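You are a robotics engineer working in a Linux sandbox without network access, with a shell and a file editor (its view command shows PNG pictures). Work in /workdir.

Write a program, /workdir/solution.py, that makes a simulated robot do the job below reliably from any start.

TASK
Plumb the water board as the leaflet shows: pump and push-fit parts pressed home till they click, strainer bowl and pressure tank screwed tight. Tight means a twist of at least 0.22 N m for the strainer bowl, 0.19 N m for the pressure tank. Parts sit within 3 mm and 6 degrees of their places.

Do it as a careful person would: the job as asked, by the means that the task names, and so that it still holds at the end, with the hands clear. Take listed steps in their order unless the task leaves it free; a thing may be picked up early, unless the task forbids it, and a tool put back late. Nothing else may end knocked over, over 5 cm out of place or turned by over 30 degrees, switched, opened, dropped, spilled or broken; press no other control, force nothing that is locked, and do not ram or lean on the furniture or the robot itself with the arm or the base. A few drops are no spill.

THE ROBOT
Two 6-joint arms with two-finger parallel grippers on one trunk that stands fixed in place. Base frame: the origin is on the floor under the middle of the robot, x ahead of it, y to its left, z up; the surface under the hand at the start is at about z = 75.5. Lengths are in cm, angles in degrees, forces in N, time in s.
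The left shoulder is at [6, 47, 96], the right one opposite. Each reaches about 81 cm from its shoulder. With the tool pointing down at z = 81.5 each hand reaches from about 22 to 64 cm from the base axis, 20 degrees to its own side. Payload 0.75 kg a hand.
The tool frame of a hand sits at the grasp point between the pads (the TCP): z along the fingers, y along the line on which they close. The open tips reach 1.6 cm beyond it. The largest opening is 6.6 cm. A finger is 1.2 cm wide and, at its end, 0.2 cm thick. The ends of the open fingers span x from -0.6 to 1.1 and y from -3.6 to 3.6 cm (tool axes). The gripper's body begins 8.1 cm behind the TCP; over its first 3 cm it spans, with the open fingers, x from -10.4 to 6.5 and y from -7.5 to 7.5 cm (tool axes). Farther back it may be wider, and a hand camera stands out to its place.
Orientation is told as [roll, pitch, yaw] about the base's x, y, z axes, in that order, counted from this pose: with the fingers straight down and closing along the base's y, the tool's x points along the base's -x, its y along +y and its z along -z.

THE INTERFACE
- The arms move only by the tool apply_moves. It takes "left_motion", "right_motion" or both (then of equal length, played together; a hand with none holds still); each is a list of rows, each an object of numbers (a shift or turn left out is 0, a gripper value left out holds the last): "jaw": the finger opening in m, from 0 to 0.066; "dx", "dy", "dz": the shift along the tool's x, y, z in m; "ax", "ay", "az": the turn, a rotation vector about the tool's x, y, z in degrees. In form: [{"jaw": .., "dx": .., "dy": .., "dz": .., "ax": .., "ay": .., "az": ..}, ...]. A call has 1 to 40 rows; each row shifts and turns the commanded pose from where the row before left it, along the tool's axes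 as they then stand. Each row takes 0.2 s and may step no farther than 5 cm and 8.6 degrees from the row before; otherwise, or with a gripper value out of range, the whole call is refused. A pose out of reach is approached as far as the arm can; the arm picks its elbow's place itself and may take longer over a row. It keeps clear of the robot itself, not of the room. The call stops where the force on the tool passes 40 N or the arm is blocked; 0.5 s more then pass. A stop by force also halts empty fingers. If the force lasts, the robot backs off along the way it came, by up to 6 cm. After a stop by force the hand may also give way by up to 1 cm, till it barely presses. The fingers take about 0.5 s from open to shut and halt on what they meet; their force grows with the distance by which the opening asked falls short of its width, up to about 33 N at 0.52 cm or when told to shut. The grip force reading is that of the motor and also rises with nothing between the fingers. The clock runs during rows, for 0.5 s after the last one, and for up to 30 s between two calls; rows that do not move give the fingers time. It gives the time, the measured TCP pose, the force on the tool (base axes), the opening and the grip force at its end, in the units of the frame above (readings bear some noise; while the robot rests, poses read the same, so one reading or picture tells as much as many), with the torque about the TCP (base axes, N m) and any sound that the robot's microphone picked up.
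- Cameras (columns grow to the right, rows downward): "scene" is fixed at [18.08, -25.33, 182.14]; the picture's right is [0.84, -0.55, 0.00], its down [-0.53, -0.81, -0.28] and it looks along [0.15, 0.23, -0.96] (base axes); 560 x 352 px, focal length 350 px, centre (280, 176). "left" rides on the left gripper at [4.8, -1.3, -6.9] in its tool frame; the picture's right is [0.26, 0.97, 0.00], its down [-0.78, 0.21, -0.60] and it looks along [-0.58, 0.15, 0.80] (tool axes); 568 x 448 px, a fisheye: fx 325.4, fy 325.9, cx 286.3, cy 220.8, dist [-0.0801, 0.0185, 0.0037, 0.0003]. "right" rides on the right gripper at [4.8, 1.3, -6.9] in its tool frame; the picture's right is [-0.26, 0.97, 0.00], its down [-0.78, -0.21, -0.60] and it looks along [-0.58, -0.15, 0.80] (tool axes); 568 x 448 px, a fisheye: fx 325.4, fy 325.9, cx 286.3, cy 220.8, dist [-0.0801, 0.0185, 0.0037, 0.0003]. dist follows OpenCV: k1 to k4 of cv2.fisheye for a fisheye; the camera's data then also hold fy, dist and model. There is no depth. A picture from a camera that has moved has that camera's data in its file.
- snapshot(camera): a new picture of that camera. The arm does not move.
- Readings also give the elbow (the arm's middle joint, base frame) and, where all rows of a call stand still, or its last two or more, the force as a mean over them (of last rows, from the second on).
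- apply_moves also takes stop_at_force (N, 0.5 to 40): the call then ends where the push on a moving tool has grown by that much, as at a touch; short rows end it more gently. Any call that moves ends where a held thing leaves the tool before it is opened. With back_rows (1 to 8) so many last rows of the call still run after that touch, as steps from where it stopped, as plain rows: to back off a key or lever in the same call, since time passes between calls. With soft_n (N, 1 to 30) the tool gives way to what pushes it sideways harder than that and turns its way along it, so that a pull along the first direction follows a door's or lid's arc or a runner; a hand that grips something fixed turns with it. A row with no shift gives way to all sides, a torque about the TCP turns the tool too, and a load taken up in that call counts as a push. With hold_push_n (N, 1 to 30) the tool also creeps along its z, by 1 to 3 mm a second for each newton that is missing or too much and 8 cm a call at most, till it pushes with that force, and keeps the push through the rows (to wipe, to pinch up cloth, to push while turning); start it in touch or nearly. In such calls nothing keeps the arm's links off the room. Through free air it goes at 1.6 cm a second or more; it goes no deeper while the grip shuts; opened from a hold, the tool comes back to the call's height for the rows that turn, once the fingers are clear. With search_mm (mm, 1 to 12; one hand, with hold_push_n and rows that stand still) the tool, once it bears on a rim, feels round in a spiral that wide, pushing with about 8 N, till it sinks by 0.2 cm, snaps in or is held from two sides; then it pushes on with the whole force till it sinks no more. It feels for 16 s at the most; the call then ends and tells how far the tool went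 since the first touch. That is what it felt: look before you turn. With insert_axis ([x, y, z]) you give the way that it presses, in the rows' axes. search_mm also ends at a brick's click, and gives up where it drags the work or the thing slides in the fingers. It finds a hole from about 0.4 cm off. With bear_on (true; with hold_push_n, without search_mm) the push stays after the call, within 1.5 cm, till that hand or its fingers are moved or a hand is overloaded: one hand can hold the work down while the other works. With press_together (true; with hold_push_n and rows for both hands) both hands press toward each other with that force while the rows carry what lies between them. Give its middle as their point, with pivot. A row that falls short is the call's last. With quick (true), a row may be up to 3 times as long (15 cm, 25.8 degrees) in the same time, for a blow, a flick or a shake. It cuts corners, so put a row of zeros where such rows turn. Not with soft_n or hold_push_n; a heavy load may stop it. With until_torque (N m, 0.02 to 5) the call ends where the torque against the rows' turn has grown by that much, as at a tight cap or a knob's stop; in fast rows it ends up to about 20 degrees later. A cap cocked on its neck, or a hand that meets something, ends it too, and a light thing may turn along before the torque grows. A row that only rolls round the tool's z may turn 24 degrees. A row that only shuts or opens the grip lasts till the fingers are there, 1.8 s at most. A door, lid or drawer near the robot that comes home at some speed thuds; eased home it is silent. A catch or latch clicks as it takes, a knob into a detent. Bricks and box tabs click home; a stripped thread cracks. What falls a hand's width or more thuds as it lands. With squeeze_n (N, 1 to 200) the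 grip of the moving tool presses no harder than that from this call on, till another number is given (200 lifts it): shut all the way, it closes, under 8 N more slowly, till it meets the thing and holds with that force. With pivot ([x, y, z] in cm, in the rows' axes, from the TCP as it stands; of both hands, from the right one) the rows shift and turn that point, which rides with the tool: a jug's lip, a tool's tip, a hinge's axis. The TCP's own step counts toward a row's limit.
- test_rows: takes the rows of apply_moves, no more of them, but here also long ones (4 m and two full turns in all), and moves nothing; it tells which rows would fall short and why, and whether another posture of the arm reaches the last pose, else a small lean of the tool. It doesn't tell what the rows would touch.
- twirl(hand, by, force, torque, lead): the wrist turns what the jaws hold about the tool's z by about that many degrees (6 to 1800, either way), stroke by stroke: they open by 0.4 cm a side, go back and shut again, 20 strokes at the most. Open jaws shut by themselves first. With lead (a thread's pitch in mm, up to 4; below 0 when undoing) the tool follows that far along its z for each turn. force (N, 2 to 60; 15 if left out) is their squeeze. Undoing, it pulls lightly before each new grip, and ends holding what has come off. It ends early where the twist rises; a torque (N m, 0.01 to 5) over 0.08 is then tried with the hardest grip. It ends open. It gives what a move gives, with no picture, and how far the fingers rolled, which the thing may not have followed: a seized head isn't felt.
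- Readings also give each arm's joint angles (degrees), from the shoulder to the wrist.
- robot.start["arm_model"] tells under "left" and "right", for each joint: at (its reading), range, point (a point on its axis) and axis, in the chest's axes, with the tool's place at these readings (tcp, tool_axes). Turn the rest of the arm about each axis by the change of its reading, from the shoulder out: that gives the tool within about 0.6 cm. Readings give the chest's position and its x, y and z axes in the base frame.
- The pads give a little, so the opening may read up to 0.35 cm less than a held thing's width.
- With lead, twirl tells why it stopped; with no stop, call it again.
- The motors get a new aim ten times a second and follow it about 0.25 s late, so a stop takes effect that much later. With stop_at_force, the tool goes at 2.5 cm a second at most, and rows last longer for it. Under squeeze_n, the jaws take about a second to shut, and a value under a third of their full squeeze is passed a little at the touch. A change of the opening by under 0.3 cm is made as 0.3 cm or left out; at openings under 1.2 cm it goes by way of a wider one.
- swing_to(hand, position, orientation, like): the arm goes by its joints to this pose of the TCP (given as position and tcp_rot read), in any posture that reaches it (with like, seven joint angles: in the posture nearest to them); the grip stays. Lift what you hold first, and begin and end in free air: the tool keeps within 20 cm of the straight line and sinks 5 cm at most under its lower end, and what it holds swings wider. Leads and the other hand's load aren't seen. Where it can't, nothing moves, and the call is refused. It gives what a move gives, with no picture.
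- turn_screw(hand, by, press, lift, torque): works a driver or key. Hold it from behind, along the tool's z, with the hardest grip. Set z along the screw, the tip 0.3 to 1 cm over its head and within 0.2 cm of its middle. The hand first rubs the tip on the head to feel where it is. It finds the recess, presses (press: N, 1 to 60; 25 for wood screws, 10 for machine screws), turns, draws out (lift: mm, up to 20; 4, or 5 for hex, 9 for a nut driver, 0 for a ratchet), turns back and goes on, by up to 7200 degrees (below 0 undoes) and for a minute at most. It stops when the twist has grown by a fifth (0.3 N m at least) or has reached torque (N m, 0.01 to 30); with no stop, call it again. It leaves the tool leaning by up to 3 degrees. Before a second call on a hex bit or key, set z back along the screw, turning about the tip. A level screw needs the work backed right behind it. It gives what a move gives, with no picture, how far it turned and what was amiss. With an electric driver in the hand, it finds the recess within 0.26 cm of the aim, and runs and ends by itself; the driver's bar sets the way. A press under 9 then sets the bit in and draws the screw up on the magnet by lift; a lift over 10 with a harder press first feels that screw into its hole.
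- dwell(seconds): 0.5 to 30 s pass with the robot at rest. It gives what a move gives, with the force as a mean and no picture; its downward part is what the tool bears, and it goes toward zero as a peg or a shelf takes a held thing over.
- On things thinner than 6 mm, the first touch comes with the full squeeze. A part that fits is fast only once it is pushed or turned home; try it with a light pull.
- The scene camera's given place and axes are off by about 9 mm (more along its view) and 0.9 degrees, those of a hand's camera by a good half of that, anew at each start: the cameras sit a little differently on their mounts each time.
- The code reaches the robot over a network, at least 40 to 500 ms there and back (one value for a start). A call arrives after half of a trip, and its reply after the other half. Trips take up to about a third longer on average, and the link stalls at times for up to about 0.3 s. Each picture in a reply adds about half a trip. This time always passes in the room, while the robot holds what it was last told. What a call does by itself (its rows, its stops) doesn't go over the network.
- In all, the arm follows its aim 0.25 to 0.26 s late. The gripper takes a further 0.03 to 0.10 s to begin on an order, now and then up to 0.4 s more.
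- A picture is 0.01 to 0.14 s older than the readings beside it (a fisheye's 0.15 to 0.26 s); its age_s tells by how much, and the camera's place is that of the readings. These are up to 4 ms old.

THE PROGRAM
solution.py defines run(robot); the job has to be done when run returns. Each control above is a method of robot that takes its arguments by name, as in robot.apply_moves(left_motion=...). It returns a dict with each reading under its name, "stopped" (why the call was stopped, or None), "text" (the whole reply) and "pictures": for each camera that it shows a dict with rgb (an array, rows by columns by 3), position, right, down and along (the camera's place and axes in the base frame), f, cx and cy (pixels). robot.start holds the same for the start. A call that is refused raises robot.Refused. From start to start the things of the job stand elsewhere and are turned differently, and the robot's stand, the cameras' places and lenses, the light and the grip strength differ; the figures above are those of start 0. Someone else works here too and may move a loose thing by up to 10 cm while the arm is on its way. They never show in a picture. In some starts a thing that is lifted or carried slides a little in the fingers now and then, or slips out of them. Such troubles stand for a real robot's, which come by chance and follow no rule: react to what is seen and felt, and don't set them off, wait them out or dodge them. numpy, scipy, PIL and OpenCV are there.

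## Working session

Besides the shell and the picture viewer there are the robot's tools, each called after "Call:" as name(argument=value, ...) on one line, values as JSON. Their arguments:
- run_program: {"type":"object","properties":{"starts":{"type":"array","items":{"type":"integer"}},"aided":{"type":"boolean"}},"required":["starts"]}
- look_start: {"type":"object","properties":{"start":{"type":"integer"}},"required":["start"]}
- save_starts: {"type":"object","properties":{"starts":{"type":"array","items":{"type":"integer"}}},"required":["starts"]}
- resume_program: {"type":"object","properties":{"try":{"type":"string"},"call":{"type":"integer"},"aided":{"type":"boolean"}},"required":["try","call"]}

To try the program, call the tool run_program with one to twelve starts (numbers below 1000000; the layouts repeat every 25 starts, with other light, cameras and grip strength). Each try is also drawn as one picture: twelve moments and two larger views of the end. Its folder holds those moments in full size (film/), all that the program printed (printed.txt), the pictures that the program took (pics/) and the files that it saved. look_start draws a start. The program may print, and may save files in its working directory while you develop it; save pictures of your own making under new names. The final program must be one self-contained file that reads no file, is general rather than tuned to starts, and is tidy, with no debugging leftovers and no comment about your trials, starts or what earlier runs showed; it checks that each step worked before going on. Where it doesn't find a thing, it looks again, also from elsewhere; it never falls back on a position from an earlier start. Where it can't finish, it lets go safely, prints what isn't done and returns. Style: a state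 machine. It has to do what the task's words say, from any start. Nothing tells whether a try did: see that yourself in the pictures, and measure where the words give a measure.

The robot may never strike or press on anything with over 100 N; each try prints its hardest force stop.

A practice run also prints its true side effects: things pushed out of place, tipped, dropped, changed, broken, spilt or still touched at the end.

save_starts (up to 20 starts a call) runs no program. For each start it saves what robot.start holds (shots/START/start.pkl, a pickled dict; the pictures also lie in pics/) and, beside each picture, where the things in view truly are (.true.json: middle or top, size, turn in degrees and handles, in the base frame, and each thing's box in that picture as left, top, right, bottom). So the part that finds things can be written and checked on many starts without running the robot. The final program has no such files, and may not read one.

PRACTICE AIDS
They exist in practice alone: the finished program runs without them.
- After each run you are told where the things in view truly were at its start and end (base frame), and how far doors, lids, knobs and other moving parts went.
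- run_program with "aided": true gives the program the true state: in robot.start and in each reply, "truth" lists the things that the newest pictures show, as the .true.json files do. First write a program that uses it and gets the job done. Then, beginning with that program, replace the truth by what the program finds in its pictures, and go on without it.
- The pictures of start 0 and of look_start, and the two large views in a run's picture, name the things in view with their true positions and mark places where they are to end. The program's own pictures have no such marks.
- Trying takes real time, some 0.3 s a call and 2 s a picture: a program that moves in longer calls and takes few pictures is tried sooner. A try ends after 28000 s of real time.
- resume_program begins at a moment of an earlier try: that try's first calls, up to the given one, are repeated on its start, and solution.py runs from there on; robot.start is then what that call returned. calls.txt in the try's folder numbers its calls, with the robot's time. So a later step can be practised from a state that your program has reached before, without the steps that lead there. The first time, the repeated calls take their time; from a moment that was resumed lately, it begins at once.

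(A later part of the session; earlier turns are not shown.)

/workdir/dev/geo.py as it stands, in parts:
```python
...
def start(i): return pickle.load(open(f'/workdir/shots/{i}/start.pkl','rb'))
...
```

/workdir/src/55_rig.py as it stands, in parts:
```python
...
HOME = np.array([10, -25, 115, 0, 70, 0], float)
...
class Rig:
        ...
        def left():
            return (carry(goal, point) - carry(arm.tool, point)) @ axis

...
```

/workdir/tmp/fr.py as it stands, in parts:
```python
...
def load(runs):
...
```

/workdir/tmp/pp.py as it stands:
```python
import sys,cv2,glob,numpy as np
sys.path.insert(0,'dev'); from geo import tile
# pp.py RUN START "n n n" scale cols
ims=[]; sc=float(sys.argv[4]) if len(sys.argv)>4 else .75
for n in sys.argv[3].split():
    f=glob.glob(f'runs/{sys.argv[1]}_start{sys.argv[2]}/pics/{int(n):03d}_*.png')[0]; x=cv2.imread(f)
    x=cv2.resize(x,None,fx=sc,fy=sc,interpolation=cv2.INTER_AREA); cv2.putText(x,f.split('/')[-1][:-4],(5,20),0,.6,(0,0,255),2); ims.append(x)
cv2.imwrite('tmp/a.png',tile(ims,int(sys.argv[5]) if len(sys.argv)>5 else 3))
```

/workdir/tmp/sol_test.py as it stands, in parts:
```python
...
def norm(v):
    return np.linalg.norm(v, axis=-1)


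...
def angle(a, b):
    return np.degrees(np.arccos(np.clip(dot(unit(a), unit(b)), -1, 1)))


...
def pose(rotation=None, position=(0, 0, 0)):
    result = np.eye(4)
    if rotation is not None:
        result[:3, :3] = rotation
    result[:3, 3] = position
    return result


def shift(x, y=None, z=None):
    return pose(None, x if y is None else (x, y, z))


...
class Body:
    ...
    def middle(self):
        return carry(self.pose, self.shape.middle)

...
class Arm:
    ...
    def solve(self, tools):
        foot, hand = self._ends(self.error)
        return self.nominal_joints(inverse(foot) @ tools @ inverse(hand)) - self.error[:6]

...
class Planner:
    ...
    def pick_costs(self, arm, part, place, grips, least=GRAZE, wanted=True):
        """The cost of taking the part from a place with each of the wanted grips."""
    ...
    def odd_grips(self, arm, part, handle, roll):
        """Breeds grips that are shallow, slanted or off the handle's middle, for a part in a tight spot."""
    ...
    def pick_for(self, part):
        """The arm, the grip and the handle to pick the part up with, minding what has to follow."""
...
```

View /workdir/tmp/a.png

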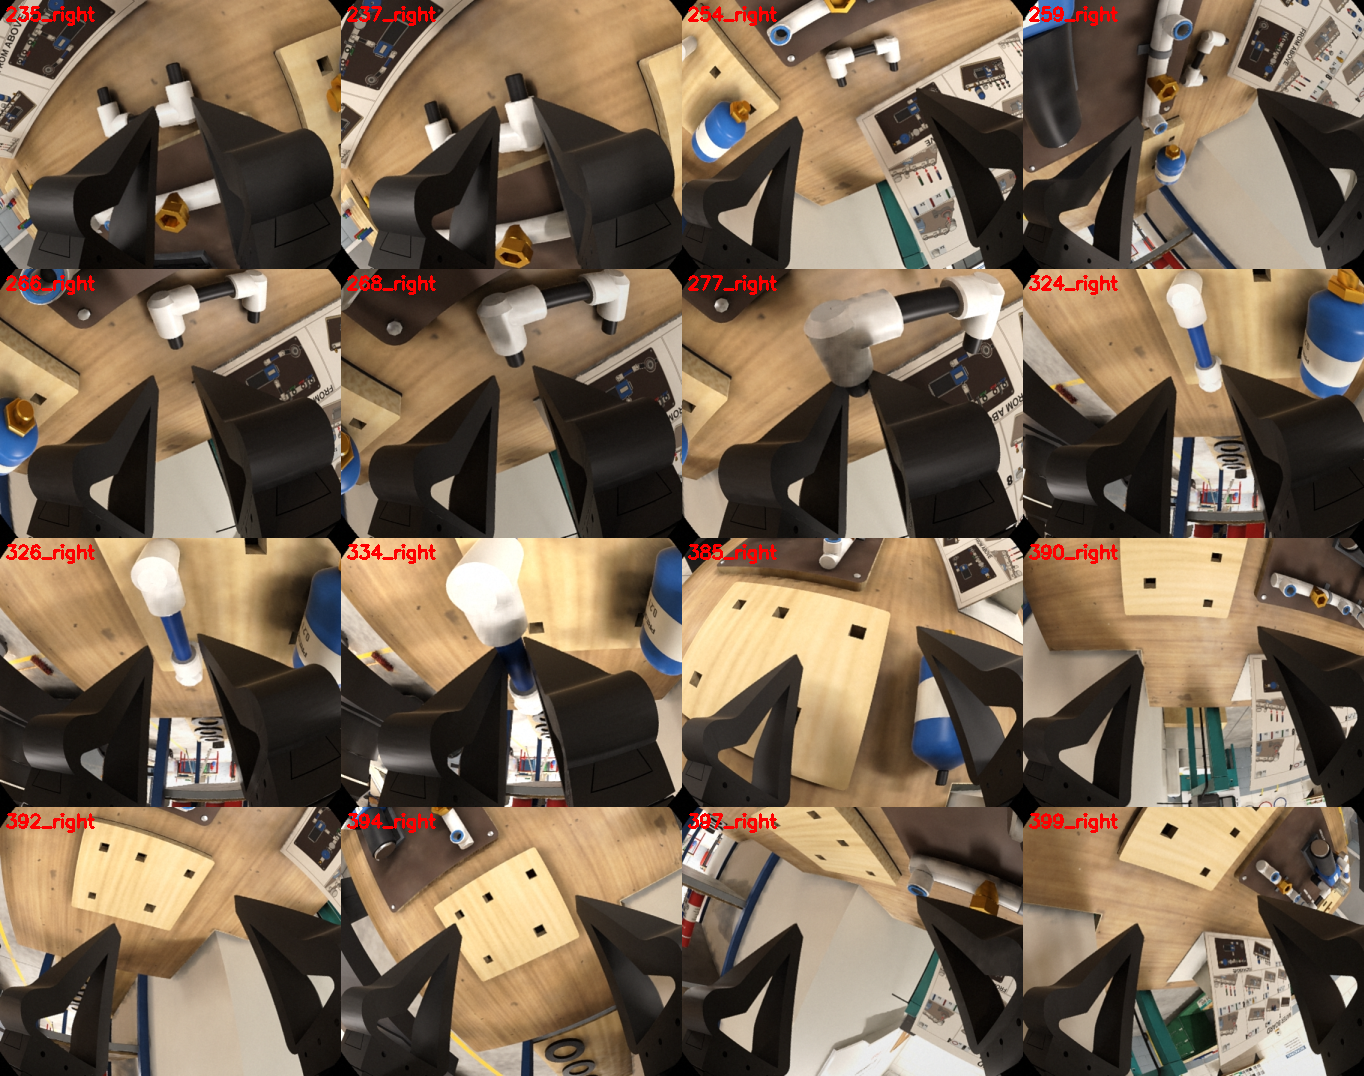

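```bash
cd /workdir; cat src/65_plan.py
```

```text
# ---------------------------------------------------------------- choosing grips and viewpoints

APPROACH, HOVER = 6.5, 3.0               # free way before a grip, and over a seat's mouth
SIGHT = unit((-0.3, 0, 0.95))            # a line of sight that the fingers leave free, in the tool frame
LOOKS = np.array([turn(Z, h) @ turn(Y, -tilt) @ pose(FINGERS_DOWN) @ turn(Z, roll)
                  for tilt in (0, 15, 30, 45, 58) for h in (range(-90, 91, 18) if tilt else [0])
                  for roll in (0, 45, -45, 90, -90, 180)])
MEETING = np.array([36.0, 0.0, 100.0])
TUMBLES = np.array([pose(r, MEETING) for r in Rotation.random(600, random_state=0).as_matrix()])
GRAZE = -0.12                            # how far the hand's padded outline may reach into things, if it must
BENT = 50                                # degrees of the elbow under which friction reads like a hard push
HANDING, LAYING = 9, 12                  # the cost of a handover, and of laying a part down

# A way to go on with a held part: where the part is to be brought, and with which grip the other hand takes it there.
Way = collections.namedtuple('Way', 'cost kind place index')


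def stretch(joints):
    return (np.maximum(75 - joints[..., 2], 0) / 24) ** 2


def awkwardness(joints):
    """A cost for postures that are stretched out, twisted or near a joint's limit; infinite out of reach."""
    slack = Arm.slack(joints)
    cost = 10 / np.maximum(slack, 1) + np.abs(joints[..., 3]) / 90 + np.abs(joints[..., 5]) / 200 + stretch(joints)
    return np.where(slack > 1.5, cost, np.inf)


def tightness(gaps, least=GRAZE):
    """A cost for passing close by something; high for grazing it, and infinite for a gap under the least."""
    return np.where(gaps > 0.03, 1.5 / (np.maximum(gaps, 0) + 0.25), np.where(gaps > least, 15 - 60 * gaps, np.inf))


def backed(tools, distance, rise=0):
    """Poses so far back from these, and higher by rise for each centimetre."""
    moved = tools @ shift(0, 0, -distance)
    moved[..., 2, 3] += distance * rise
    return moved


def floor_gaps(tools, width):
    """How high the hand stays over the level z = 0."""
    balls = placed(tools, hand_balls(width))
    return (balls[..., 2] - balls[..., 3]).min(-1)


def strokes(reachable):
    """How many spins in a row can be reached when turning clockwise from each spin."""
    counts, going = np.zeros(reachable.shape), reachable.copy()
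    for k in range(1, len(SPINS)):
        going &= np.roll(reachable, k, -1)
        counts += going
    return counts


class Planner:
    """Finds ways to hold and to see things that are in reach and keep clear."""

    def __init__(self, rig, board):
        self.rig, self.board = rig, board

    def efforts(self, arm, tools, widths, moves, skip, push=0, least=GRAZE):
        """The cost of pushing down so hard at each tool pose, with the hand also passing through the moves from it."""
        joints = arm.solve(tools)
        leads = COMPLIANCE[1] * push * norm(tools[:, :2, 3] - arm.shoulder[:2]) / 100
        costs, gaps = awkwardness(joints + leads[:, None] * SHOULDER), np.full(len(tools), 3.0)
        stages = [joints] + [arm.solve(moved) for moved in moves]
        for stage in stages[1:]:
            costs[(arm.slack(stage) < -1) | (np.abs(stage - joints).max(-1) > 50)] = np.inf
        for stage in stages:
            for width in np.unique(widths):
                chosen = np.flatnonzero(np.isfinite(costs) & (widths == width) & (gaps > least))
                if len(chosen):
                    gaps[chosen] = np.minimum(gaps[chosen], self.rig.gaps(arm.balls(stage[chosen], width), skip))
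        return costs + tightness(gaps, least) + arm.staleness(tools)

    def pick_costs(self, arm, part, place, grips, least=GRAZE, wanted=True):
        """The cost of taking the part from a place with each of the wanted grips."""
        costs = np.where(wanted, grips.costs, np.inf)
        valid = np.isfinite(costs)
        tools = place @ grips.poses[valid]
        moves = [backed(tools, back, grips.rises[valid]) for back in (APPROACH / 2, APPROACH)]
        moves.append(shift(0, 0, HOVER + 1) @ tools)
        costs[valid] += (self.efforts(arm, tools, grips.openings[valid], moves, [part], least=least)
                         + angle(tools[:, :3, 2], -Z) / 60)
        return costs

    def odd_grips(self, arm, part, handle, roll):
        """Breeds grips that are shallow, slanted or off the handle's middle, for a part in a tight spot."""
        random = np.random.default_rng(part.setbacks)
        low, high = np.transpose([(0, 360), (0, 180), sorted((0.25, handle.bite)), (-handle.slide, handle.slide),
                                  handle.slant, (-0.27, 0.27), (0, 1)])

        def poses(genes):
            return grip_poses(handle, *genes.T[:2], roll, *genes.T[2:6])

        def variant(bite, _, slant, shove, rise):
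            skew = 5 * round(abs(slant - np.mean(handle.slant)) / 5)
            width = handle.diameter / np.cos(np.radians(skew)) + 1.1 * np.tan(np.radians(skew))
            cost = handle.cost + 1 + skew / 12 + 3 * abs(handle.bite - bite) + 2 * abs(shove) + rise
            use = SHIFT if skew > 5 else handle.use
            return handle._replace(diameter=width, cost=cost, use=use, play=0.8, rise=rise)

        genes = low + (high - low) * random.random((40000, 7)) ** (1, 1, 3, 1, 1, 1, 1)
        tools = part.pose @ poses(genes)
        genes = genes[(tools[:, 2, 2] < -0.3) & np.isfinite(awkwardness(arm.solve(tools)))][:1000]
        for spread in (0.3, 0.25, 0.2, 0.15, 0.1, 0.05, 0):
            grips = Grips(part, poses(genes), [variant(*each[2:]) for each in genes])
            if not spread or not len(genes):
                return grips
            best = genes[cheapest(self.pick_costs(arm, part, part.pose, grips, -1.2), 25)]
            young = np.repeat(best, 8, 0)
            young += spread * np.r_[25, 25, (high - low)[2:]] * random.normal(size=young.shape)
            young[:, 2:] = np.clip(young[:, 2:], low[2:], high[2:])
            genes = np.vstack([best, young])

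    def fixing_costs(self, arm, part, grips, widths):
        """The cost of fixing the part with each grip, at each of the spins that its seat allows."""
        spins = np.arange(0, 360, 360 / part.folds if part.folds else 10 if part.joint == 'screw' else 5)
        seats = self.board.pose @ part.seat @ turn(Z, spins)
        tools = (seats @ grips[:, None]).reshape(-1, 4, 4)
        above = shift(0, 0, part.depth + HOVER) @ tools
        if part.joint == 'drop':
            tools = shift(0, 0, part.depth + 0.5) @ tools
        moves = [tools @ shift(0, 0, -APPROACH / 2), above]
        widths = np.minimum(np.repeat(widths, len(seats)) + 0.8, OPEN)
        costs = self.efforts(arm, tools, widths, moves, [part], part.push).reshape(len(grips), len(seats))
        joints = arm.solve(tools).reshape(costs.shape + (6,))
        costs += stretch(joints) / 2
        if part.joint == 'screw':
            elbows = np.where(np.isfinite(costs), joints[..., 2], 0)
            counts = strokes(elbows > np.clip(elbows.max(1, keepdims=True) - 12, 0, BENT))
            costs = np.where(counts >= 3, costs + 50 / (counts + 1), np.inf)
        lean = angle(grips[:, :3, 2], -Z)[:, None]
        return costs + (lean / 35) ** 2 + (lean / 55) ** 8, seats

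    def ways_on(self, arm, grip, handle, outlook):
        """Yields the ways to go on from a grip, the simplest first. Each comes after the least that it can cost."""
        part = outlook.part
        yield 0
        if handle.use == FIX:
            costs, places = self.fixing_costs(arm, part, grip[None], [handle.diameter])
            yield Way(costs.min(), 'fix', places[costs.argmin()], None)
        if handle.use != SHIFT:
            yield HANDING + 4
            yield self.passing(arm, part, grip, handle.diameter, outlook.fixing[self.rig.other(arm)] + HANDING)
        yield LAYING + 6
        yield self.resting_place(arm, grip, handle.diameter, outlook)
        if handle.use != SHIFT:
            yield 2 * HANDING + 8
            yield self.passing(arm, part, grip, handle.diameter, outlook.passing[self.rig.other(arm)] + HANDING)

    def way_on(self, *held, limit=np.inf, depth=4):
        """The cheapest way on, if there is one under the limit among the first few kinds."""
        best = Way(limit, None, None, None)
        for way in self.ways_on(*held):
            if isinstance(way, Way):
                best = min(best, way, key=lambda each: each.cost)
            elif way >= best.cost or (depth := depth - 1) < 0:
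                break
        return best

    def pick_for(self, part):
        """The arm, the grip and the handle to pick the part up with, minding what has to follow."""
        outlook, picks, best = Outlook(self, part), [], (np.inf, None, None, None)
        for arm in self.rig.arms:
            costs = self.pick_costs(arm, part, part.pose, part.grips)
            totals = costs + outlook.fixing[arm]
            if totals.min() < best[0]:
                best = totals.min(), arm, part.grips, totals.argmin()
            picks += [(costs[k], arm, part.grips, k) for k in varied(costs, 30)]
        if min([pick[0] for pick in picks], default=np.inf) > 7:
            for arm, handle, roll in itertools.product(self.rig.arms, part.handles, (0, 180)):
                grips = self.odd_grips(arm, part, handle, roll)
                costs = self.pick_costs(arm, part, part.pose, grips)
                picks += [(costs[k], arm, grips, k) for use in (FIX, PASS, SHIFT)
                          for k in cheapest(np.where(grips.uses == use, costs, np.inf), 1)]
        for rank, (cost, arm, grips, index) in enumerate(sorted(picks, key=lambda pick: pick[0])):
            way = self.way_on(arm, grips.poses[index], grips.handles[index], outlook, limit=best[0] - cost,
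                              depth=4 if rank < (16 if best[0] > 40 else 4) else 2)
            if way.kind:
                best = cost + way.cost, arm, grips, index
        if best[1] is None:
            raise Trouble(f'no grip on the {part.name} is in reach')
        _, arm, grips, index = best
        return arm, grips.poses[index], grips.handles[index]

    def passing(self, giver, part, grip, width, costs):
        """The best handover, given what each grip will cost the taker afterwards."""
        taker, grips, best = self.rig.other(giver), part.grips, Way(np.inf, None, None, None)
        costs = costs + grips.beside(grip, width, costs < costs.min() + 12)
        giving = awkwardness(giver.solve(TUMBLES @ grip))
        places, giving = TUMBLES[np.isfinite(giving)], giving[np.isfinite(giving)]
        for index in cheapest(costs, 25):
            tools = places @ grips.poses[index]
            taking = awkwardness(taker.solve(tools)) + awkwardness(taker.solve(tools @ shift(0, 0, -APPROACH)))
            total = costs[index] + giving + taking / 2 + taker.staleness(tools)
            for k in cheapest(np.where(total < best.cost, total, np.inf), 3):
                first = giver.balls(giver.solve(places[k] @ grip), width)
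                second = taker.balls(taker.solve(tools[k]), width)
                if self.rig.gaps(np.vstack([first, second]), [part]) > 1.5 and ball_gaps(first[-8:], second[-8:]) > 1:
                    best = Way(total[k], 'pass', places[k], index)
                    break
        return best

    def swing_range(self, arm, tool, axis_point):
        """How far the open hand can turn each way from this pose, round an upright axis."""
        ends = []
        for way in (-1, 1):
            angles = way * np.arange(0, 340, 5)
            joints = arm.solve(turn_about(axis_point, Z, angles) @ tool)
            gaps = self.rig.gaps(arm.balls(joints, min(arm.handle.diameter + 1.1, OPEN)), [arm.load])
            free = (arm.slack(joints) > 4) & (gaps > 0.15) & (joints[:, 2] > min(BENT, joints[0, 2] - 10))
            free = free[1:] & (np.abs(np.diff(joints, axis=0)).max(1) < 20)
            ends.append(angles[np.cumprod(free).sum()])
        return ends

    def resting_place(self, arm, grip, width, outlook):
        """The best place on the table or the board to lay the part down, for a better grip afterwards."""
        rig, part, grips, best = self.rig, outlook.part, outlook.part.grips, Way(np.inf, None, None, None)
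        spots = carry(self.board.pose, grid(np.arange(-11, 17, 2.5), np.arange(-54, 55, 2.5), [0]))
        spots[:, 2] = np.where(self.board.distance(spots - Z, 1.0) < 0, BOARD_TOP, TABLE)
        spots = spots[rig.gaps(np.c_[spots + 2 * Z, np.zeros(len(spots))][:, None], [part]) > 1.9]
        handy = np.minimum(*(norm(spots[:, :2] - each.shoulder[:2] - (32, 20 * each.sign)) for each in rig.arms))
        worst = min(costs.min() for costs in outlook.fixing.values()) + 3 * HANDING + handy / 8
        for rest in resting_poses(part):
            rests = rest @ turn(Z, np.arange(part.folds) * 360 / part.folds if part.folds else SPINS)
            rest = rests[floor_gaps(rests @ grip, width + 1).argmax()]
            if floor_gaps(rest @ grip, width + 1) < -0.3 or carry(rest, part.shape.middle)[2] > 5:
                continue
            places, hopes = translations(spots)[:, None] @ turn(Z, np.arange(0, 360, 30)) @ rest, worst[:, None]
            for taker, costs in outlook.onward.items():
                costs = costs + tightness(floor_gaps(rest @ grips.poses, grips.openings.max())) + 2
                for index in varied(costs, 20):
                    hopes = np.minimum(hopes, costs[index] + awkwardness(taker.solve(places @ grips.poses[index])))
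            if not part.folds and abs(rest[2, 2]) > 0.99:
                hopes = hopes.min(1, keepdims=True)
            costs = LAYING + awkwardness(arm.solve(places @ grip)) + arm.staleness(places @ grip)
            hopes = costs + hopes
            for k in zip(*np.unravel_index(cheapest(hopes.ravel(), 600), hopes.shape)):
                if hopes[k] < best.cost - 1 and self.has_room(arm, part, places[k], grip, width):
                    cost = costs[k] + min(worst[k[0]], outlook.prospect(places[k]))
                    best = min(best, Way(cost, 'lay', places[k], None), key=lambda way: way.cost)
        return best

    def has_room(self, arm, part, place, grip, width):
        """Whether the part can be laid at the place, clear of other things and of the board's edge."""
        marks = carry(place, part.shape.marks)
        feet = marks[marks[:, 2] < marks[:, 2].min() + 1.2]
        over_board = self.board.distance(np.c_[feet[:, :2], np.full(len(feet), BOARD_TOP - 1)], 1.0) < 0
        return (over_board.all() == over_board.any()
                and self.rig.gaps(np.c_[marks + 2 * Z, np.zeros(len(marks))], [part]) > 1.8
                and self.rig.gaps(arm.balls(arm.solve(shift(Z) @ place @ grip), width + 1), [part]) > 0.4)

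    def viewpoint(self, arm, target, distances, merit, skip=(), clear=3):
        """A posture whose camera has a free view of the target. merit gives a cost for lines of sight.

        Things within clear of the target may be in the way.
        """
        other = self.rig.other(arm)
        looks = turn(Z, heading(target - arm.shoulder)) @ LOOKS
        tools = np.concatenate([shift(target) @ looks @ shift(-arm.mount[:3, 3] - d * SIGHT) for d in distances])
        joints = arm.solve(tools)
        sights = target - carry(tools, arm.mount[:3, 3])
        costs = awkwardness(joints) + np.abs(joints - arm.joints).max(1) / 150 + merit(sights)
        for chosen in np.array_split(cheapest(costs, 240), 6):
            if len(chosen):
                lengths = np.linspace(clear, norm(sights[chosen]) - 3, 10).T
                lines = target - unit(sights[chosen])[:, None] * lengths[..., None]
                lines = np.concatenate([lines, np.zeros(lines.shape[:2] + (1,))], -1)
                free = np.minimum(self.rig.gaps(lines, skip), ball_gaps(lines, other.balls(other.joints, other.width)))
                room = self.rig.clearance(arm, joints[chosen], OPEN)
                total = costs[chosen] + tightness(free) + tightness(room - 2.2) / 2
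                if np.isfinite(total.min()):
                    return joints[chosen[total.argmin()]]
        raise NoWay(f'no free view for the {arm.side} camera')


class Outlook:
    """What the rest of the way to its seat costs with a part, for each arm and each of the part's grips."""

    def __init__(self, planner, part):
        self.planner, self.part, self.fixing, self.prospects = planner, part, {}, {}
        grips = part.grips
        for arm in planner.rig.arms:
            costs = np.where(grips.uses == FIX, grips.costs, np.inf)[::grips.stride]
            valid = np.flatnonzero(np.isfinite(costs))
            chosen = valid * grips.stride
            costs[valid] += planner.fixing_costs(arm, part, grips.poses[chosen], grips.widths[chosen])[0].min(1)
            self.fixing[arm] = np.repeat(costs, grips.stride)

    def passing(self):
        """The costs if the part is handed over, and fixed by the other arm."""
        grips, result = self.part.grips, {}
        for taker, fixing in self.fixing.items():
            costs = np.full(len(fixing), np.inf)
            for k in varied(fixing, 3):
                beside = grips.beside(grips.poses[k], grips.widths[k])
                costs = np.minimum(costs, HANDING + grips.costs + beside + fixing[k])
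            result[self.planner.rig.other(taker)] = np.repeat(costs.reshape(-1, grips.stride).min(1), grips.stride)
        return result

    def onward(self):
        """The costs by the best means: fixing the part, handing it over, or laying it down once more."""
        return {arm: np.min([costs, self.passing[arm] + 4, self.part.grips.costs + LAYING + 6 + costs.min()], 0)
                for arm, costs in self.fixing.items()}

    def prospect(self, place):
        """The cost of taking the part from a place, and of the rest of the way."""
        part = self.part
        key = (place[:3, 0 if part.folds else 2:].round(2) + 0.0).tobytes()
        if key not in self.prospects:
            sample = np.arange(len(part.grips.poses)) % 3 == 0
            self.prospects[key] = min(
                np.min(costs + self.planner.pick_costs(arm, part, place, part.grips, wanted=sample & (costs < np.inf)))
                for arm, costs in self.onward.items())
        return self.prospects[key]


def cheapest(costs, count):
    """Indices of the lowest finite costs."""
    order = np.argsort(costs)[:count]
    return order[np.isfinite(costs[order])]


def varied(costs, count):
    """Indices of the cheapest grips, no two of which differ in their spin alone."""
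    spins = costs.reshape(-1, len(SPINS))
    kinds = cheapest(spins.min(1), count)
    return kinds * len(SPINS) + spins[kinds].argmin(1)
```

```bash
cd /workdir; cat src/50_arm.py; sed -n 1,64p src/30_parts.py | grep -n -i -A22 "def hand_balls\|def finger_balls" | head -60; grep -n "def hand_balls" -B22 -A16 src/*.py | cut -d- -f3- | cut -c1-150 | head -70
```

```text
# ---------------------------------------------------------------- the arms

UPPER_ARM, FOREARM, HAND, BEND = np.hypot(30, 6), 30.0, 19.97, np.degrees(np.arctan2(30, 6))
FINGERS_DOWN = np.diag([-1.0, 1.0, -1.0])
WRIST_TO_TOOL = shift(HAND, 0, 0) @ turn(Y, -90) @ pose(FINGERS_DOWN)
JOINT_LIMITS = np.array([(-100, -85, 17, -165, 14, -168), (110, 71.3, 152, 165, 112, 168)], float)
PLAY = np.array([0.13, 0.65, 0.3, 0.08, 0.25, 0.17])           # degrees that friction holds each idle joint back
COMPLIANCE = np.array([0.27, 0.3, 0.19, 1.2, 0.6, 2.5])        # degrees that each joint gives per N m
ERROR_SPREAD = np.array([0.8, 0.4, 0.7, 2.8, 1.8, 2.4, 0.5, 0.3, 0.3, 0.3, 0.3, 0.2, 0.2, 0.08, 0.08, 0.08])
SHOULDER = np.eye(6)[1]
OPEN, FINGERTIP = 6.6, 1.6


def finger_shape(side):
    blade = [(x, side * y, z) for z, xs, ys in ((1.6, (-0.085, 0.955), (0, 0.01)), (-4, (-1.97, 2.05), (0.48, 2.59)))
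             for x in xs for y in ys]
    return Shape([Hull(blade, BLACK), Rod((1.6, side * 0.54, -4), (1.6, side * 2.6, -4), 0.6, BLACK, trust=-1),
                  box((-2.6, 2.4), (side * 0.7, side * 3.3), (-9, -3.95), BLACK, trust=-1)], 0.12)


FINGERS = {side: finger_shape(side) for side in (-1, 1)}


def finger_bodies(tool, width):
    return [Body('finger', shape, tool @ shift(0, side * width / 2, 0)) for side, shape in FINGERS.items()]


PALM = Shape([box((-2.6, 2.6), (-7.5, 7.5), (-12, -8), BLACK, trust=-1),
              box((2.6, 6.5), (-3, 3), (-12, -6.9), BLACK, trust=-1),
              Rod((0, 0, -9), (0, 0, -23), 3.6, BLACK, trust=-1)])


def finger_balls(width):
    """Balls (x, y, z, radius) that fill both fingers, in the tool frame."""
    balls = []
    for z in (1.5, 1.0, 0.4, -0.3, -1.2, -2.3, -3.6, -5.2, -7.0):
        back = 1.6 - z
        radius = min(0.08 + 0.16 * back, 1.15)
        xs = np.linspace(max(-0.085 - 0.336 * back, -2.7) + radius, 0.955 + 0.21 * back - radius, 3)
        balls += [(x, side * (width / 2 + 0.07 * back + radius), z, radius) for x in xs for side in (-1, 1)]
    return np.array(balls)


PALM_BALLS = np.array([(x, y, z, 1.1) for x in (-1.7, 1.7) for y in (-6.7, 6.7) for z in (-9, -10.6)]
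                      + [(0, y, -9.9, 2.4) for y in (-5.7, -2.85, 0, 2.85, 5.7)]
                      + [(4.7, -1, -8, 2.1), (4.7, 1, -8, 2.1), (3.2, 0, -11, 2.3),
                         (-8.2, -0.9, -12, 2.9), (-8.2, 0.9, -12, 2.9), (-4.2, 0, -13, 2.7),
                         (0, 0, -13.5, 3.4), (0, 0, -17, 3.3), (0, 0, -20, 3.8)])


def hand_balls(width):
    return np.vstack([finger_balls(width), PALM_BALLS])


def placed(poses, balls):
    centres = carry(poses, balls[:, :3])
    return np.concatenate([centres, np.broadcast_to(balls[:, 3:], centres.shape[:-1] + (1,))], -1)


class Arm:
    """Kinematics of one arm. Joint angles are as read; poses are true unless they are called nominal."""

    def __init__(self, side, start):
        self.side, self.sign = side, 1 if side == 'right' else -1
        self.shoulder = np.array(start['chest position']) + (5.97, -47 * self.sign, 0.03)
        self.error = np.zeros(len(ERROR_SPREAD))
        self.load, self.grip, self.handle, self.bias = None, None, None, np.eye(4)
        self.read(start)
        self.trim, self.tried = np.zeros(6), []
        self.guess_aim()
        self.stated_mount = inverse(self.nominal(self.joints)) @ View(start['pictures'][side]).pose
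        self.mount = self.stated_mount

    def read(self, reply):
        joints = np.delete(reply[f'{self.side}_joint angles'], 2)
        position = self.nominal(joints)[:3, 3]
        rates = self.jacobian(joints, position)[3:]
        miss = reply[f'{self.side}_position'] - position
        self.joints = joints + rates.T @ np.linalg.solve(rates @ rates.T + 0.1 * np.eye(3), miss)
        self.width = reply[f'{self.side}_width']
        self.force = np.array(reply[f'{self.side}_contact_force'])
        self.torque = np.array(reply[f'{self.side}_ft_torque'])
        self.follow()

    def follow(self):
        """Keeps the load with the hand."""
        if self.load:
            self.load.pose = self.tool @ inverse(self.grip)

    def _links(self, joints):
        q = np.moveaxis(np.asarray(joints, float), -1, 0)
        upper = shift(self.shoulder) @ turn(Z, self.sign * q[0]) @ turn(Y, q[1] - BEND)
        elbow = upper @ shift(UPPER_ARM, 0, 0) @ turn(Y, q[2] - 90 + BEND)
        wrist = elbow @ shift(FOREARM, 0, 0) @ turn(X, self.sign * q[3])
        return elbow, wrist, wrist @ turn(Y, q[4]) @ turn(X, self.sign * q[5]) @ WRIST_TO_TOOL

    def nominal(self, joints):
        return self._links(joints)[2]

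    def nominal_joints(self, tools):
        hand = tools @ inverse(WRIST_TO_TOOL)
        wrist = hand[..., :3, 3] - self.shoulder
        reach = norm(wrist)
        rise = np.degrees(np.arcsin(wrist[..., 2] / reach))
        upper, lower = (np.degrees(np.arccos(np.clip((a * a + reach ** 2 - b * b) / (2 * a * reach), -1, 1)))
                        for a, b in ((UPPER_ARM, FOREARM), (FOREARM, UPPER_ARM)))
        m = inverse(turn(Z, heading(wrist)) @ turn(Y, lower - rise)) @ hand
        wrist_angles = np.degrees([self.sign * np.arctan2(m[..., 1, 0], -m[..., 2, 0]),
                                   np.arccos(np.clip(m[..., 0, 0], -1, 1)),
                                   self.sign * np.arctan2(m[..., 0, 1], m[..., 0, 2])])
        return np.stack([self.sign * heading(wrist), BEND - rise - upper, 90 - BEND + upper + lower, *wrist_angles], -1)

    def _ends(self, error):
        """How the arm's foot and its hand sit differently from the drawing."""
        foot = nudged(shift(self.shoulder), np.r_[error[9:11], 0, error[6:9]]) @ shift(-self.shoulder)
        return foot, nudged(np.eye(4), np.r_[error[11:13], 0, error[13:16]])

    def forward(self, joints, error=None):
        error = self.error if error is None else error
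        foot, hand = self._ends(error)
        return foot @ self.nominal(joints + error[:6]) @ hand

    def solve(self, tools):
        foot, hand = self._ends(self.error)
        return self.nominal_joints(inverse(foot) @ tools @ inverse(hand)) - self.error[:6]

    @property
    def tool(self):
        return self.forward(self.joints)

    @staticmethod
    def slack(joints):
        """Degrees left to the nearest joint limit."""
        return np.minimum(joints - JOINT_LIMITS[0], JOINT_LIMITS[1] - joints).min(-1)

    def jacobian(self, joints, point):
        """The turn of the hand (degrees) and the shift of a point on it for a degree at each joint."""
        elbow, wrist, tool = self._links(joints)
        axes = np.array([self.sign * Z, elbow[:3, 1], elbow[:3, 1], self.sign * wrist[:3, 0], wrist[:3, 1],
                         self.sign * tool[:3, 2]])
        origins = np.array([self.shoulder, self.shoulder, elbow[:3, 3]] + 3 * [wrist[:3, 3]])
        return np.c_[axes, np.radians(np.cross(axes, point - origins))].T

    def give(self, joints, force, point, torque=(0, 0, 0)):
        """How far the aim must lie beyond the joints for the hand to exert this force and torque."""
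        return COMPLIANCE * (np.r_[torque, np.degrees(force) / 100] @ self.jacobian(joints, point))

    def softness(self, point, axis):
        """How far a point of the hand gives along the axis for each newton."""
        return axis @ self.jacobian(self.joints, point)[3:] @ self.give(self.joints, axis, point)

    def arc(self, point):
        """How a point of the hand moves as the shoulder sinks by a degree."""
        return self.jacobian(self.joints, point)[3:, 1]

    def sag(self, joints):
        """How far the weight of the arm and its load bends each joint."""
        tool = self.nominal(joints)
        own = np.array([0, -0.25 - 0.025 * norm(tool[:2, 3] - self.shoulder[:2]), -0.2, 0, -0.1, 0])
        return own + self.give(joints, (self.load.weight if self.load else 0) * Z, tool[:3, 3])

    def lag(self, joints):
        """How far the aim lies beyond the joints at rest, friction aside."""
        return self.sag(joints) + self.trim

    def guess_aim(self):
        self.aim, self.aim_known = self.joints + self.lag(self.joints), False

    @property
    def play(self):
        """Degrees that friction holds each joint back; at the shoulder it grows with the weight."""
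        return PLAY + 0.36 * SHOULDER * np.abs(self.sag(self.joints))

    @property
    def strain(self):
        """How far the aim pulls each joint against its friction and against what the hand touches."""
        return self.aim - self.joints - self.lag(self.joints)

    def learn(self, slid):
        """Corrects the lag after a move in free air. slid is the way of each joint that has just slid slowly."""
        excess = self.strain - np.where(slid, self.play * slid, np.clip(self.strain, -self.play, self.play))
        self.trim = np.clip(self.trim + 0.3 * excess, -0.9, 0.9)

    def staleness(self, tools):
        """A cost for tool poses that are like those already tried with this part."""
        cost = np.zeros(tools.shape[:-2])
        for tool in self.tried:
            turned = np.degrees(np.arccos(np.clip(((tools[..., :3, :3] * tool[:3, :3]).sum((-2, -1)) - 1) / 2, -1, 1)))
            cost += 5 * np.exp(-(turned / 25) ** 2 - (norm(tools[..., :3, 3] - tool[:3, 3]) / 5) ** 2)
        return cost

    def balls(self, joints, width):
        """Balls that fill the hand and the arm at each of a stack of postures."""
        forearm = placed(self._links(joints)[0], np.array([(x, 0, 0, 3.6) for x in (0, 6, 12, 18, 24)]))
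        return np.concatenate([placed(self.forward(joints), hand_balls(width)), forearm], -2)

    def rows_to(self, aims, pace=1.0):
        """Rows that take the aim through these postures, none longer than pace times the limit."""
        rows = []
        for aim in aims:
            count = max(1, int(np.ceil(norm(aim - self.aim) / 30 / pace)))
            while True:
                poses = self.nominal(self.aim + np.linspace(0, 1, count + 1)[:, None] * (aim - self.aim))
                steps = inverse(poses[:-1]) @ poses[1:]
                turns = Rotation.from_matrix(steps[:, :3, :3]).as_rotvec(degrees=True)
                excess = max(norm(steps[:, :3, 3]).max() / 4.9, norm(turns).max() / 8.5) / pace
                if excess <= 1:
                    break
                count = max(count + 1, int(count * excess))
            rows += [dict(zip(('dx', 'dy', 'dz', 'ax', 'ay', 'az'), map(float, (*step[:3, 3] / 100, *rotation))))
                     for step, rotation in zip(steps, turns)]
            self.aim = aim
        return rows
              box((2.6, 6.5), (-3, 3), (-12, -6.9), BLACK, trust=-1),
              Rod((0, 0, -9), (0, 0, -23), 3.6, BLACK, trust=-1)])


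def finger_balls(width):
    """Balls (x, y, z, radius) that fill both fingers, in the tool frame."""
    balls = []
    for z in (1.5, 1.0, 0.4, -0.3, -1.2, -2.3, -3.6, -5.2, -7.0):
        back = 1.6 - z
        radius = min(0.08 + 0.16 * back, 1.15)
        xs = np.linspace(max(-0.085 - 0.336 * back, -2.7) + radius, 0.955 + 0.21 * back - radius, 3)
        balls += [(x, side * (width / 2 + 0.07 * back + radius), z, radius) for x in xs for side in (-1, 1)]
    return np.array(balls)


PALM_BALLS = np.array([(x, y, z, 1.1) for x in (-1.7, 1.7) for y in (-6.7, 6.7) for z in (-9, -10.6)]
                      + [(0, y, -9.9, 2.4) for y in (-5.7, -2.85, 0, 2.85, 5.7)]
                      + [(4.7, -1, -8, 2.1), (4.7, 1, -8, 2.1), (3.2, 0, -11, 2.3),
                         (-8.2, -0.9, -12, 2.9), (-8.2, 0.9, -12, 2.9), (-4.2, 0, -13, 2.7),
                         (0, 0, -13.5, 3.4), (0, 0, -17, 3.3), (0, 0, -20, 3.8)])


src/50_arm.py:51:def hand_balls(width):
    return np.vstack([finger_balls(width), PALM_BALLS])


def placed(poses, balls):
    centres = carry(poses, balls[:, :3])
    return np.concatenate([centres, np.broadcast_to(balls[:, 3:], centres.shape[:-1] + (1,))], -1)


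class Arm:
    """Kinematics of one arm. Joint angles are as read; poses are true unless they are called nominal."""

    def __init__(self, side, start):
        self.side, self.sign = side, 1 if side == 'right' else -1
        self.shoulder = np.array(start['chest position']) + (5.97, -47 * self.sign, 0.03)
        self.error = np.zeros(len(ERROR_SPREAD))
        self.load, self.grip, self.handle, self.bias = None, None, None, np.eye(4)
```

```bash
cd /workdir; cat tmp/us.py | head -40; python3 tmp/pp.py 052 410 "$(ls runs/052_start410/pics | grep png | cut -d_ -f1 | sort -n | sed -n '42,49p' | tr '\n' ' ')" 0.6 4; python3 - <<'E'
import pickle
s=pickle.load(open('shots/10/start.pkl','rb'))
for j in s['arm_model']['left']['joints'] if 'joints' in s['arm_model']['left'] else s['arm_model']['left']: print(j if isinstance(j,str) else (j.get('at'),j.get('range')))
E
```

```text
"""offline replay of the first survey of an unaided run: us.py RUN start..."""
import sys; sys.path.insert(0,'tmp')
from bw import *
def first_survey(run,s):
    d=f'runs/{run}_start{s}'; F=Fake(d); F.start=start(s); job=Job(F); job.rig.robot=F
    pics=sorted(glob.glob(d+'/pics/*.png'),key=lambda f:int(os.path.basename(f).split('_')[0]))[3:]
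    views=[]; 
    sides=[f.split('_')[-1][:-4] for f in pics]; nr=sides.index('left'); nl=sides[nr:].index('right')
    def look_round():
        for f,side in list(zip(pics,sides))[:nr+min(nl,10)]:
            arm=getattr(job.rig,side); other=job.rig.other(arm)
            if side=='left': other.joints=HOME.copy()
            F.q=[f]; views.append(job.eyes.view(arm))
        return views
    job.look_round=look_round; job.survey(); job.pics=pics[len(views):]
    return job,views
def report(job,s):
    T=truth(s); out=[]
    for p in job.parts:
        ts=[t for t in T if p.name.split()[-1] in t['name'] and (p.name.split()[0] in t['name'] or 'riser' in p.name or ' ' not in p.name)]
        if p.name=='stop': ts=[t for t in ts if 'blank' in t['name']]
        if p.pose is None: out.append(f'{p.name}:NONE'); continue
        if not ts: continue
        e=min(norm(carry(p.pose,{'pump':(0,.45,0)}.get(p.name,(-.75*('valve' in p.name),0,0))+t['size'][2]/2*Z)-t['centre']) for t in ts)
        if e>.45 or p.leans: out.append(f"{p.name}:{e:.1f}{'L' if p.leans else ''} t{angle(p.pose[:3,2],Z):.0f}/{ts[0]['tilt']}")
    return out
if __name__=='__main__':
  for s in map(int,sys.argv[2:]):
    t=time.process_time(); job,views=first_survey(sys.argv[1],s); print(s,len(views),report(job,s),f'{time.process_time()-t:.0f}s',flush=True)
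at
range
point
axis
slides
tcp
tool_axes
```

View /workdir/tmp/a.png

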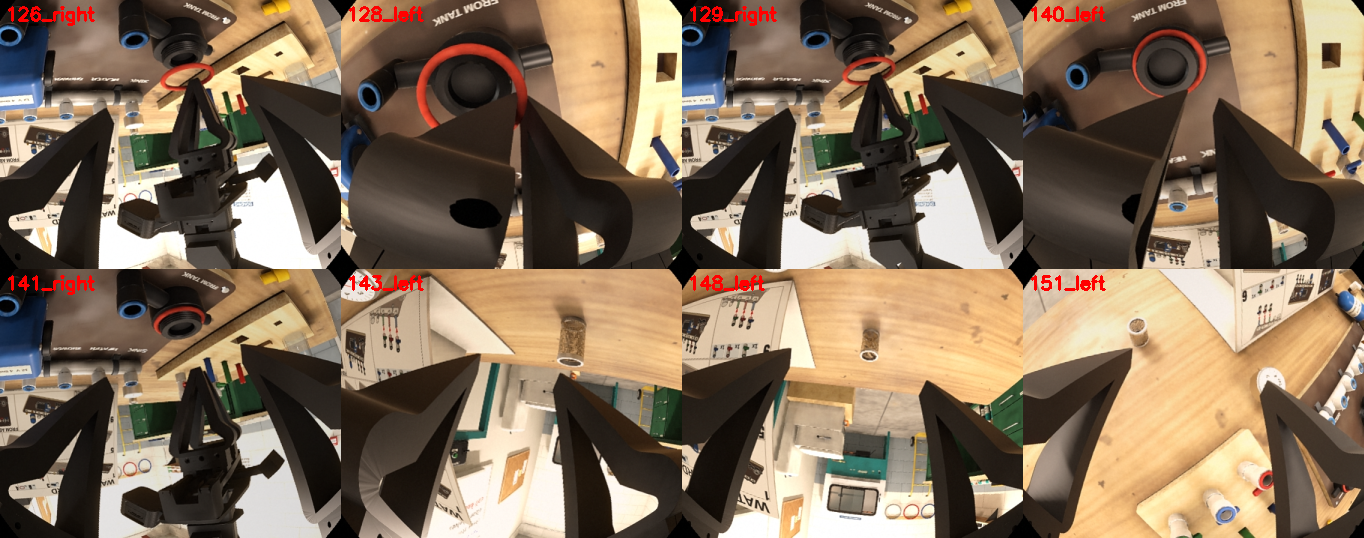

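```bash
cd /workdir; cat > tmp/rc.py <<'E'
import sys; sys.path.insert(0,'tmp')
from us import *
import pickle
s=pickle.load(open('shots/10/start.pkl','rb')); print(np.round(s['arm_model']['left']['range']).tolist())
job,views=pickle.load(open('tmp/sv/210.pkl','rb'))
p=[p for p in job.parts if p.name=='screen'][0]; print(p.middle, job.rig.left.shoulder, job.rig.left.error.round(2)); job.part=p
for a in job.rig.arms: a.joints=HOME.copy()
base=p.pose.copy()
for k in (0,.5,.75,1,1.2):
    p.pose=shift(3.6*k,3.6*k,0)@base; t=time.process_time(); arm=job.rig.left
    c=job.planner.pick_costs(arm,p,p.pose,p.grips)
    odd=[job.planner.pick_costs(arm,p,p.pose,job.planner.odd_grips(arm,p,h,r)).min(initial=np.inf) for h in p.handles for r in (0,180)]
    try: a,g,h=job.planner.pick_for(p); res=(a.side,h.middle,h.use,angle((p.pose@g)[:3,2],-Z).round(),a.solve(p.pose@g).round())
    except Trouble as e: res=e
    print(k,norm(p.middle[:2]-arm.shoulder[:2]).round(1),c.min().round(1),np.round(odd,1),res,f'{time.process_time()-t:.0f}s')
E
python3 tmp/rc.py
```

```text
[[-175.0, 175.0], [-104.0, 70.0], [0.0, 0.0], [2.0, 178.0], [-175.0, 175.0], [-105.0, 126.0], [-175.0, 175.0]]
[76.86 31.85 76.03] [ 5.98 47.01 96.03] [ 1.01  0.13 -0.31 -3.7   0.11  2.43 -0.28 -0.17  0.05  0.22  0.16 -0.21 -0.   -0.01 -0.01 -0.04]
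0 72.5 6.6 [ 5.7 10.  10.1 30.3  inf  inf] ('left', (0, 0, 3.2), 0, np.float64(50.0), array([  6.,  68.,  44.,  45.,  27., -55.])) 4s
0.5 73.9 inf [ 8.1 10.7  inf  inf  inf  inf] ('left', (0, 0, 3.2), 0, np.float64(51.0), array([ 9., 68., 42.,  2., 19.,  2.])) 4s
0.75 74.6 inf [10.4 14.1  inf  inf  inf  inf] ('left', (0, 0, 3.2), 0, np.float64(52.0), array([ 8., 69., 42.,  4., 17., -3.])) 4s
1 75.4 inf [inf inf inf inf inf inf] no grip on the screen is in reach 2s
1.2 76.0 inf [inf inf inf inf inf inf] no grip on the screen is in reach 2s
```

```bash
cd /workdir; python3 tmp/w.py 051 323 40 100 "settle|anchor" 2>/dev/null | cut -c1-170 | head -50; awk '$1>48 && $1<140 {printf "%s:%s:%s ",$1,$2,substr($4,1,2)}' runs/052_start417/calls.txt; ls runs/052_start417/pics | grep png | sort -n | sed -n '22,70p' | tr '\n' ' ' | sed 's/.png//g; s/_right/r/g; s/_left/l/g'
```

```text
42 mount .99 n=169 ste=.5,.1,.3,-.4,.3,.4 pic=1
42 mount .99 n=148 ste=.1,-.3,.1,.7,.5,-.7 pic=2
42 == choose pump
42 == pick pump
42 take right h(0, .2, 3.68) d4.88 u0 r0 at=[38.44 -32.87 77.33] tilt=.08
44 spot .67 n=198 ste=-.3,.2,.3,-.0,-.1,.1 pic=3 err=[.63 -.24 .05] tilt .3/0
46 spot .63 n=188 ste=-.0,-.1,-.2,-.1,-.0,.0 pic=4 err=[.57 -.26 .08] tilt .3/0
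48 creep mark=1.65 miss=[-.09 -.04 .01] F2,3,5 lag=.63
49 creep mark=.77 miss=[-.03 -.00 .03] F2,1,5 lag=.63
50 creep mark=0 miss=[-.05 .00 -.03] F2,3,4 lag=.63
51 gripped miss=[-.30 .03 -.12 -.05 .00 .03] width=4.83 wanted=4.88 lean=22.27 tilt=22.53 q=30.8,31.8,105.4,-14.4,63.7,-52.9
51 == lift pump
52 == inspect pump
53 spot .57 n=159 ste=.6,-.0,.1,.1,.3,-.0 pic=5 err=[.65 -.17 .12] tilt .5/1
53 way fix 3.19 lean=22.52 w=4.83
53 == align pump
57 spot .56 n=233 ste=.1,-.4,-.1,.0,.0,-.1 pic=8 err=[.67 .36 .08] tilt .6/0
57 == dip pump
62 spot .50 n=301 ste=.0,.5,.1,-.1,.0,.0 pic=12 err=[.67 .39 .06] tilt .9/1
65 over 1 h=1.18 [.10 .09] t-.1,.0 F-12,-11,-3 Tz0.00 w=4.83
66 sink left=.30 str=-.0,1.7,-.0,-.1,.1,.2
67 sink left=.09 str=.0,1.8,.0,-.1,.1,.3
68 sink left=-.03 str=-.0,1.8,-.0,-.1,.1,.4
68 touch h=.57 [-.05 .01] t-.4,.3 F-8,-7,-0 Tz0.01 w=4.83
68 == enter pump
69 TROUBLE right arm stopped in row 2 (right hand): force on tool passed its limit at 40 N
69 == recover pump
72 == look_again pump
77 spot .57 n=336 ste=-1.0,-8.6,-.9,.5,-.1,.4 pic=16 err=[.66 .43 .01] tilt 7.7/8
77 == enter pump
78 dipped h=.14 [-.22 .06] t-.0,.3 F-18,-13,6 Tz-.24 w=4.75
80 spot .62 n=277 ste=.1,.0,.1,.0,.0,.0 pic=19 err=[.64 .37 .07] tilt .1/1
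80 seen h=.17 [.00 .01] t0.0,.1 F-18,-13,6 Tz-.24 w=4.75
80 == press pump
82 F9 h=.05 [-.20 .11] t0.2,.2 F-4,-2,18 Tz0.08 w=4.75
83 F16 h=-.03 [-.24 .04] t0.2,.4 F-4,-3,29 Tz0.07 w=4.72 s=snap
84 == done pump
86 == choose pump
86 == pick ring
86 take left h(0, 0, .2) d0.4 u0 r0 at=[48.73 33.08 77.22] tilt=.10
88 spot .97 n=76 ste=-.1,.0,.0,-.1,.1,-.2 pic=20 err=[.63 .15 -.13] tilt .1/0
90 spot .99 n=63 ste=-.1,.0,.0,-.1,.0,.1 pic=21 err=[.58 .16 -.07] tilt .2/0
92 creep mark=1.73 miss=[-.02 -.02 -.08] F2,-0,5 lag=.78
93 creep mark=.87 miss=[.00 -.01 -.01] F2,-0,4 lag=.78
94 creep mark=0 miss=[.08 -.08 -.03] F1,1,4 lag=.78
96 gripped miss=[.03 .18 .04 -.06 -.01 -.06] width=.42 wanted=.40 lean=.00 tilt=.17 q=19.6,36.4,91.3,2.8,54.3,27.2
96 == lift ring
97 == inspect ring
98 spot .95 n=47 ste=.4,.3,-.0,-.0,-.1,.0 pic=22 err=[.63 .16 -.01] tilt .8/1
98 way fix 2.14 lean=.48 w=.42
49:87.4:ap 50:88.6:ap 51:89.8:ap 52:93.8:ap 53:93.8:sn 54:97.5:ap 55:102.1:ap 56:102.2:sn 57:102.3:sn 58:104.5:ap 59:105.5:ap 60:105.6:sn 61:113.0:ap 62:113.1:sn 63:113.2:sn 64:116.0:ap 65:117.0:ap 66:118.0:ap 67:119.2:ap 68:120.2:ap 69:121.2:ap 70:122.2:ap 71:123.2:ap 72:124.2:ap 73:125.2:ap 74:126.7:ap 75:126.8:sn 76:126.9:sn 77:130.2:ap 78:131.4:ap 79:132.6:ap 80:133.7:ap 81:134.7:ap 82:135.5:sw 83:138.5:ap 84:140.3:ap 85:141.5:ap 86:143.9:ap 87:144.0:sn 88:145.2:ap 89:146.2:ap 90:150.2:ap 91:150.2:sn 92:151.4:ap 93:152.4:ap 94:156.4:ap 95:156.5:sn 96:157.8:ap 97:158.8:ap 98:162.8:ap 99:162.8:sn 100:164.4:ap 101:165.4:ap 102:169.4:ap 103:169.5:sn 104:170.7:sw 105:172.2:ap 106:173.2:ap 107:177.0:ap 108:177.1:sn 109:178.2:sw 110:183.3:ap 111:184.5:ap 112:185.7:ap 113:186.9:ap 114:187.9:ap 115:188.9:ap 116:189.7:ap 117:191.7:ap 118:194.3:ap 119:200.2:ap 120:200.2:sn 121:202.4:ap 122:202.5:sn 123:203.6:ap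 124:204.8:ap 125:206.0:ap 126:207.2:ap 127:208.4:ap 128:212.6:ap 129:212.7:sn 130:220.6:ap 131:221.4:sw 132:225.8:ap 133:225.8:sn 134:226.0:sn 135:229.4:ap 136:230.2:ap 137:231.2:ap 138:231.2:sn 139:241.0:ap 046l 049l 053r 055r 064r 068r 069l 072l 075r 076l 090r 091l 104r 109r 113r 118r 123r 128r 142r 144r 152r 157r 158l 162l 165r 166l 179l 181r 182l 190l 192l 202l 206l 207r 210l 211r 213l 214r 224l 225r 228l 230l 243l 247l 248r 252l 253r 267l 268r 
```

```bash
cd /workdir; python3 tmp/pp.py 052 417 "53 55 64 68 69 72 75 76 90 91 104 109 113 118 123 128 142 144 152 158" 0.55 5; grep -n "def pump_shape" -A16 src/30_parts.py; grep -n "CRADLE" src/30_parts.py
```

```text
84:def pump_shape():
85-    head = [(k * (2.58 - inset), y, z) for k in (-1, 1) for inset, z in ((0, 1.2), (0, 5.95), (0.45, 6.4))
86-            for y in (2.0 + inset, 7.07 - inset)]
87-    return Shape([box((-2.33, 2.33), (-5.9, 5.9), (0, 0.8), BLACK, trust=0.5),
88-                  Rod((0, -7.0, 3.68), (0, 2.0, 3.68), 2.44, BLACK),
89-                  Rod((0, -7.5, 3.68), (0, -7.0, 3.68), 2.14, GREY, trust=0.5),
90-                  Rod((0, 7.07, 3.68), (0, 8.0, 3.68), 1.4, BLACK, trust=0.5),
91-                  Hull(head, AZURE, trust=0.4), patch(0, 4.57, 6.4, 0.81, 1.81, WHITE),
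92-                  Rod((-4.5, 4.5, 1.7), (4.5, 4.5, 1.7), 0.8, BLACK, trust=0),
93-                  *socket(-4.5, 4.5, 1.0, 3.96, BLACK), *socket(4.5, 4.5, 1.0, 3.96, BLACK)])
94-
95-
96-def link_shape(span, colour):
97-    solids = [Rod((0, -span / 2, 4.05), (0, span / 2, 4.05), 0.58, colour, rims=(0, 0))]
98-    for k in (-1, 1):
99-        y = k * span / 2
100-        solids += [upright(0, y, 0, 1.73, 0.58, colour, rims=(1, 0)), upright(0, y, 1.73, 4.8, 1.03, WHITE),
13:CRADLE, STRAINER, OUTLET = (-4.5, -3.5), (-7.0, 16.0), (-9.0, 10.0)
33:    x, (cx, cy), (sx, sy) = MANIFOLD_X, CRADLE, STRAINER
```

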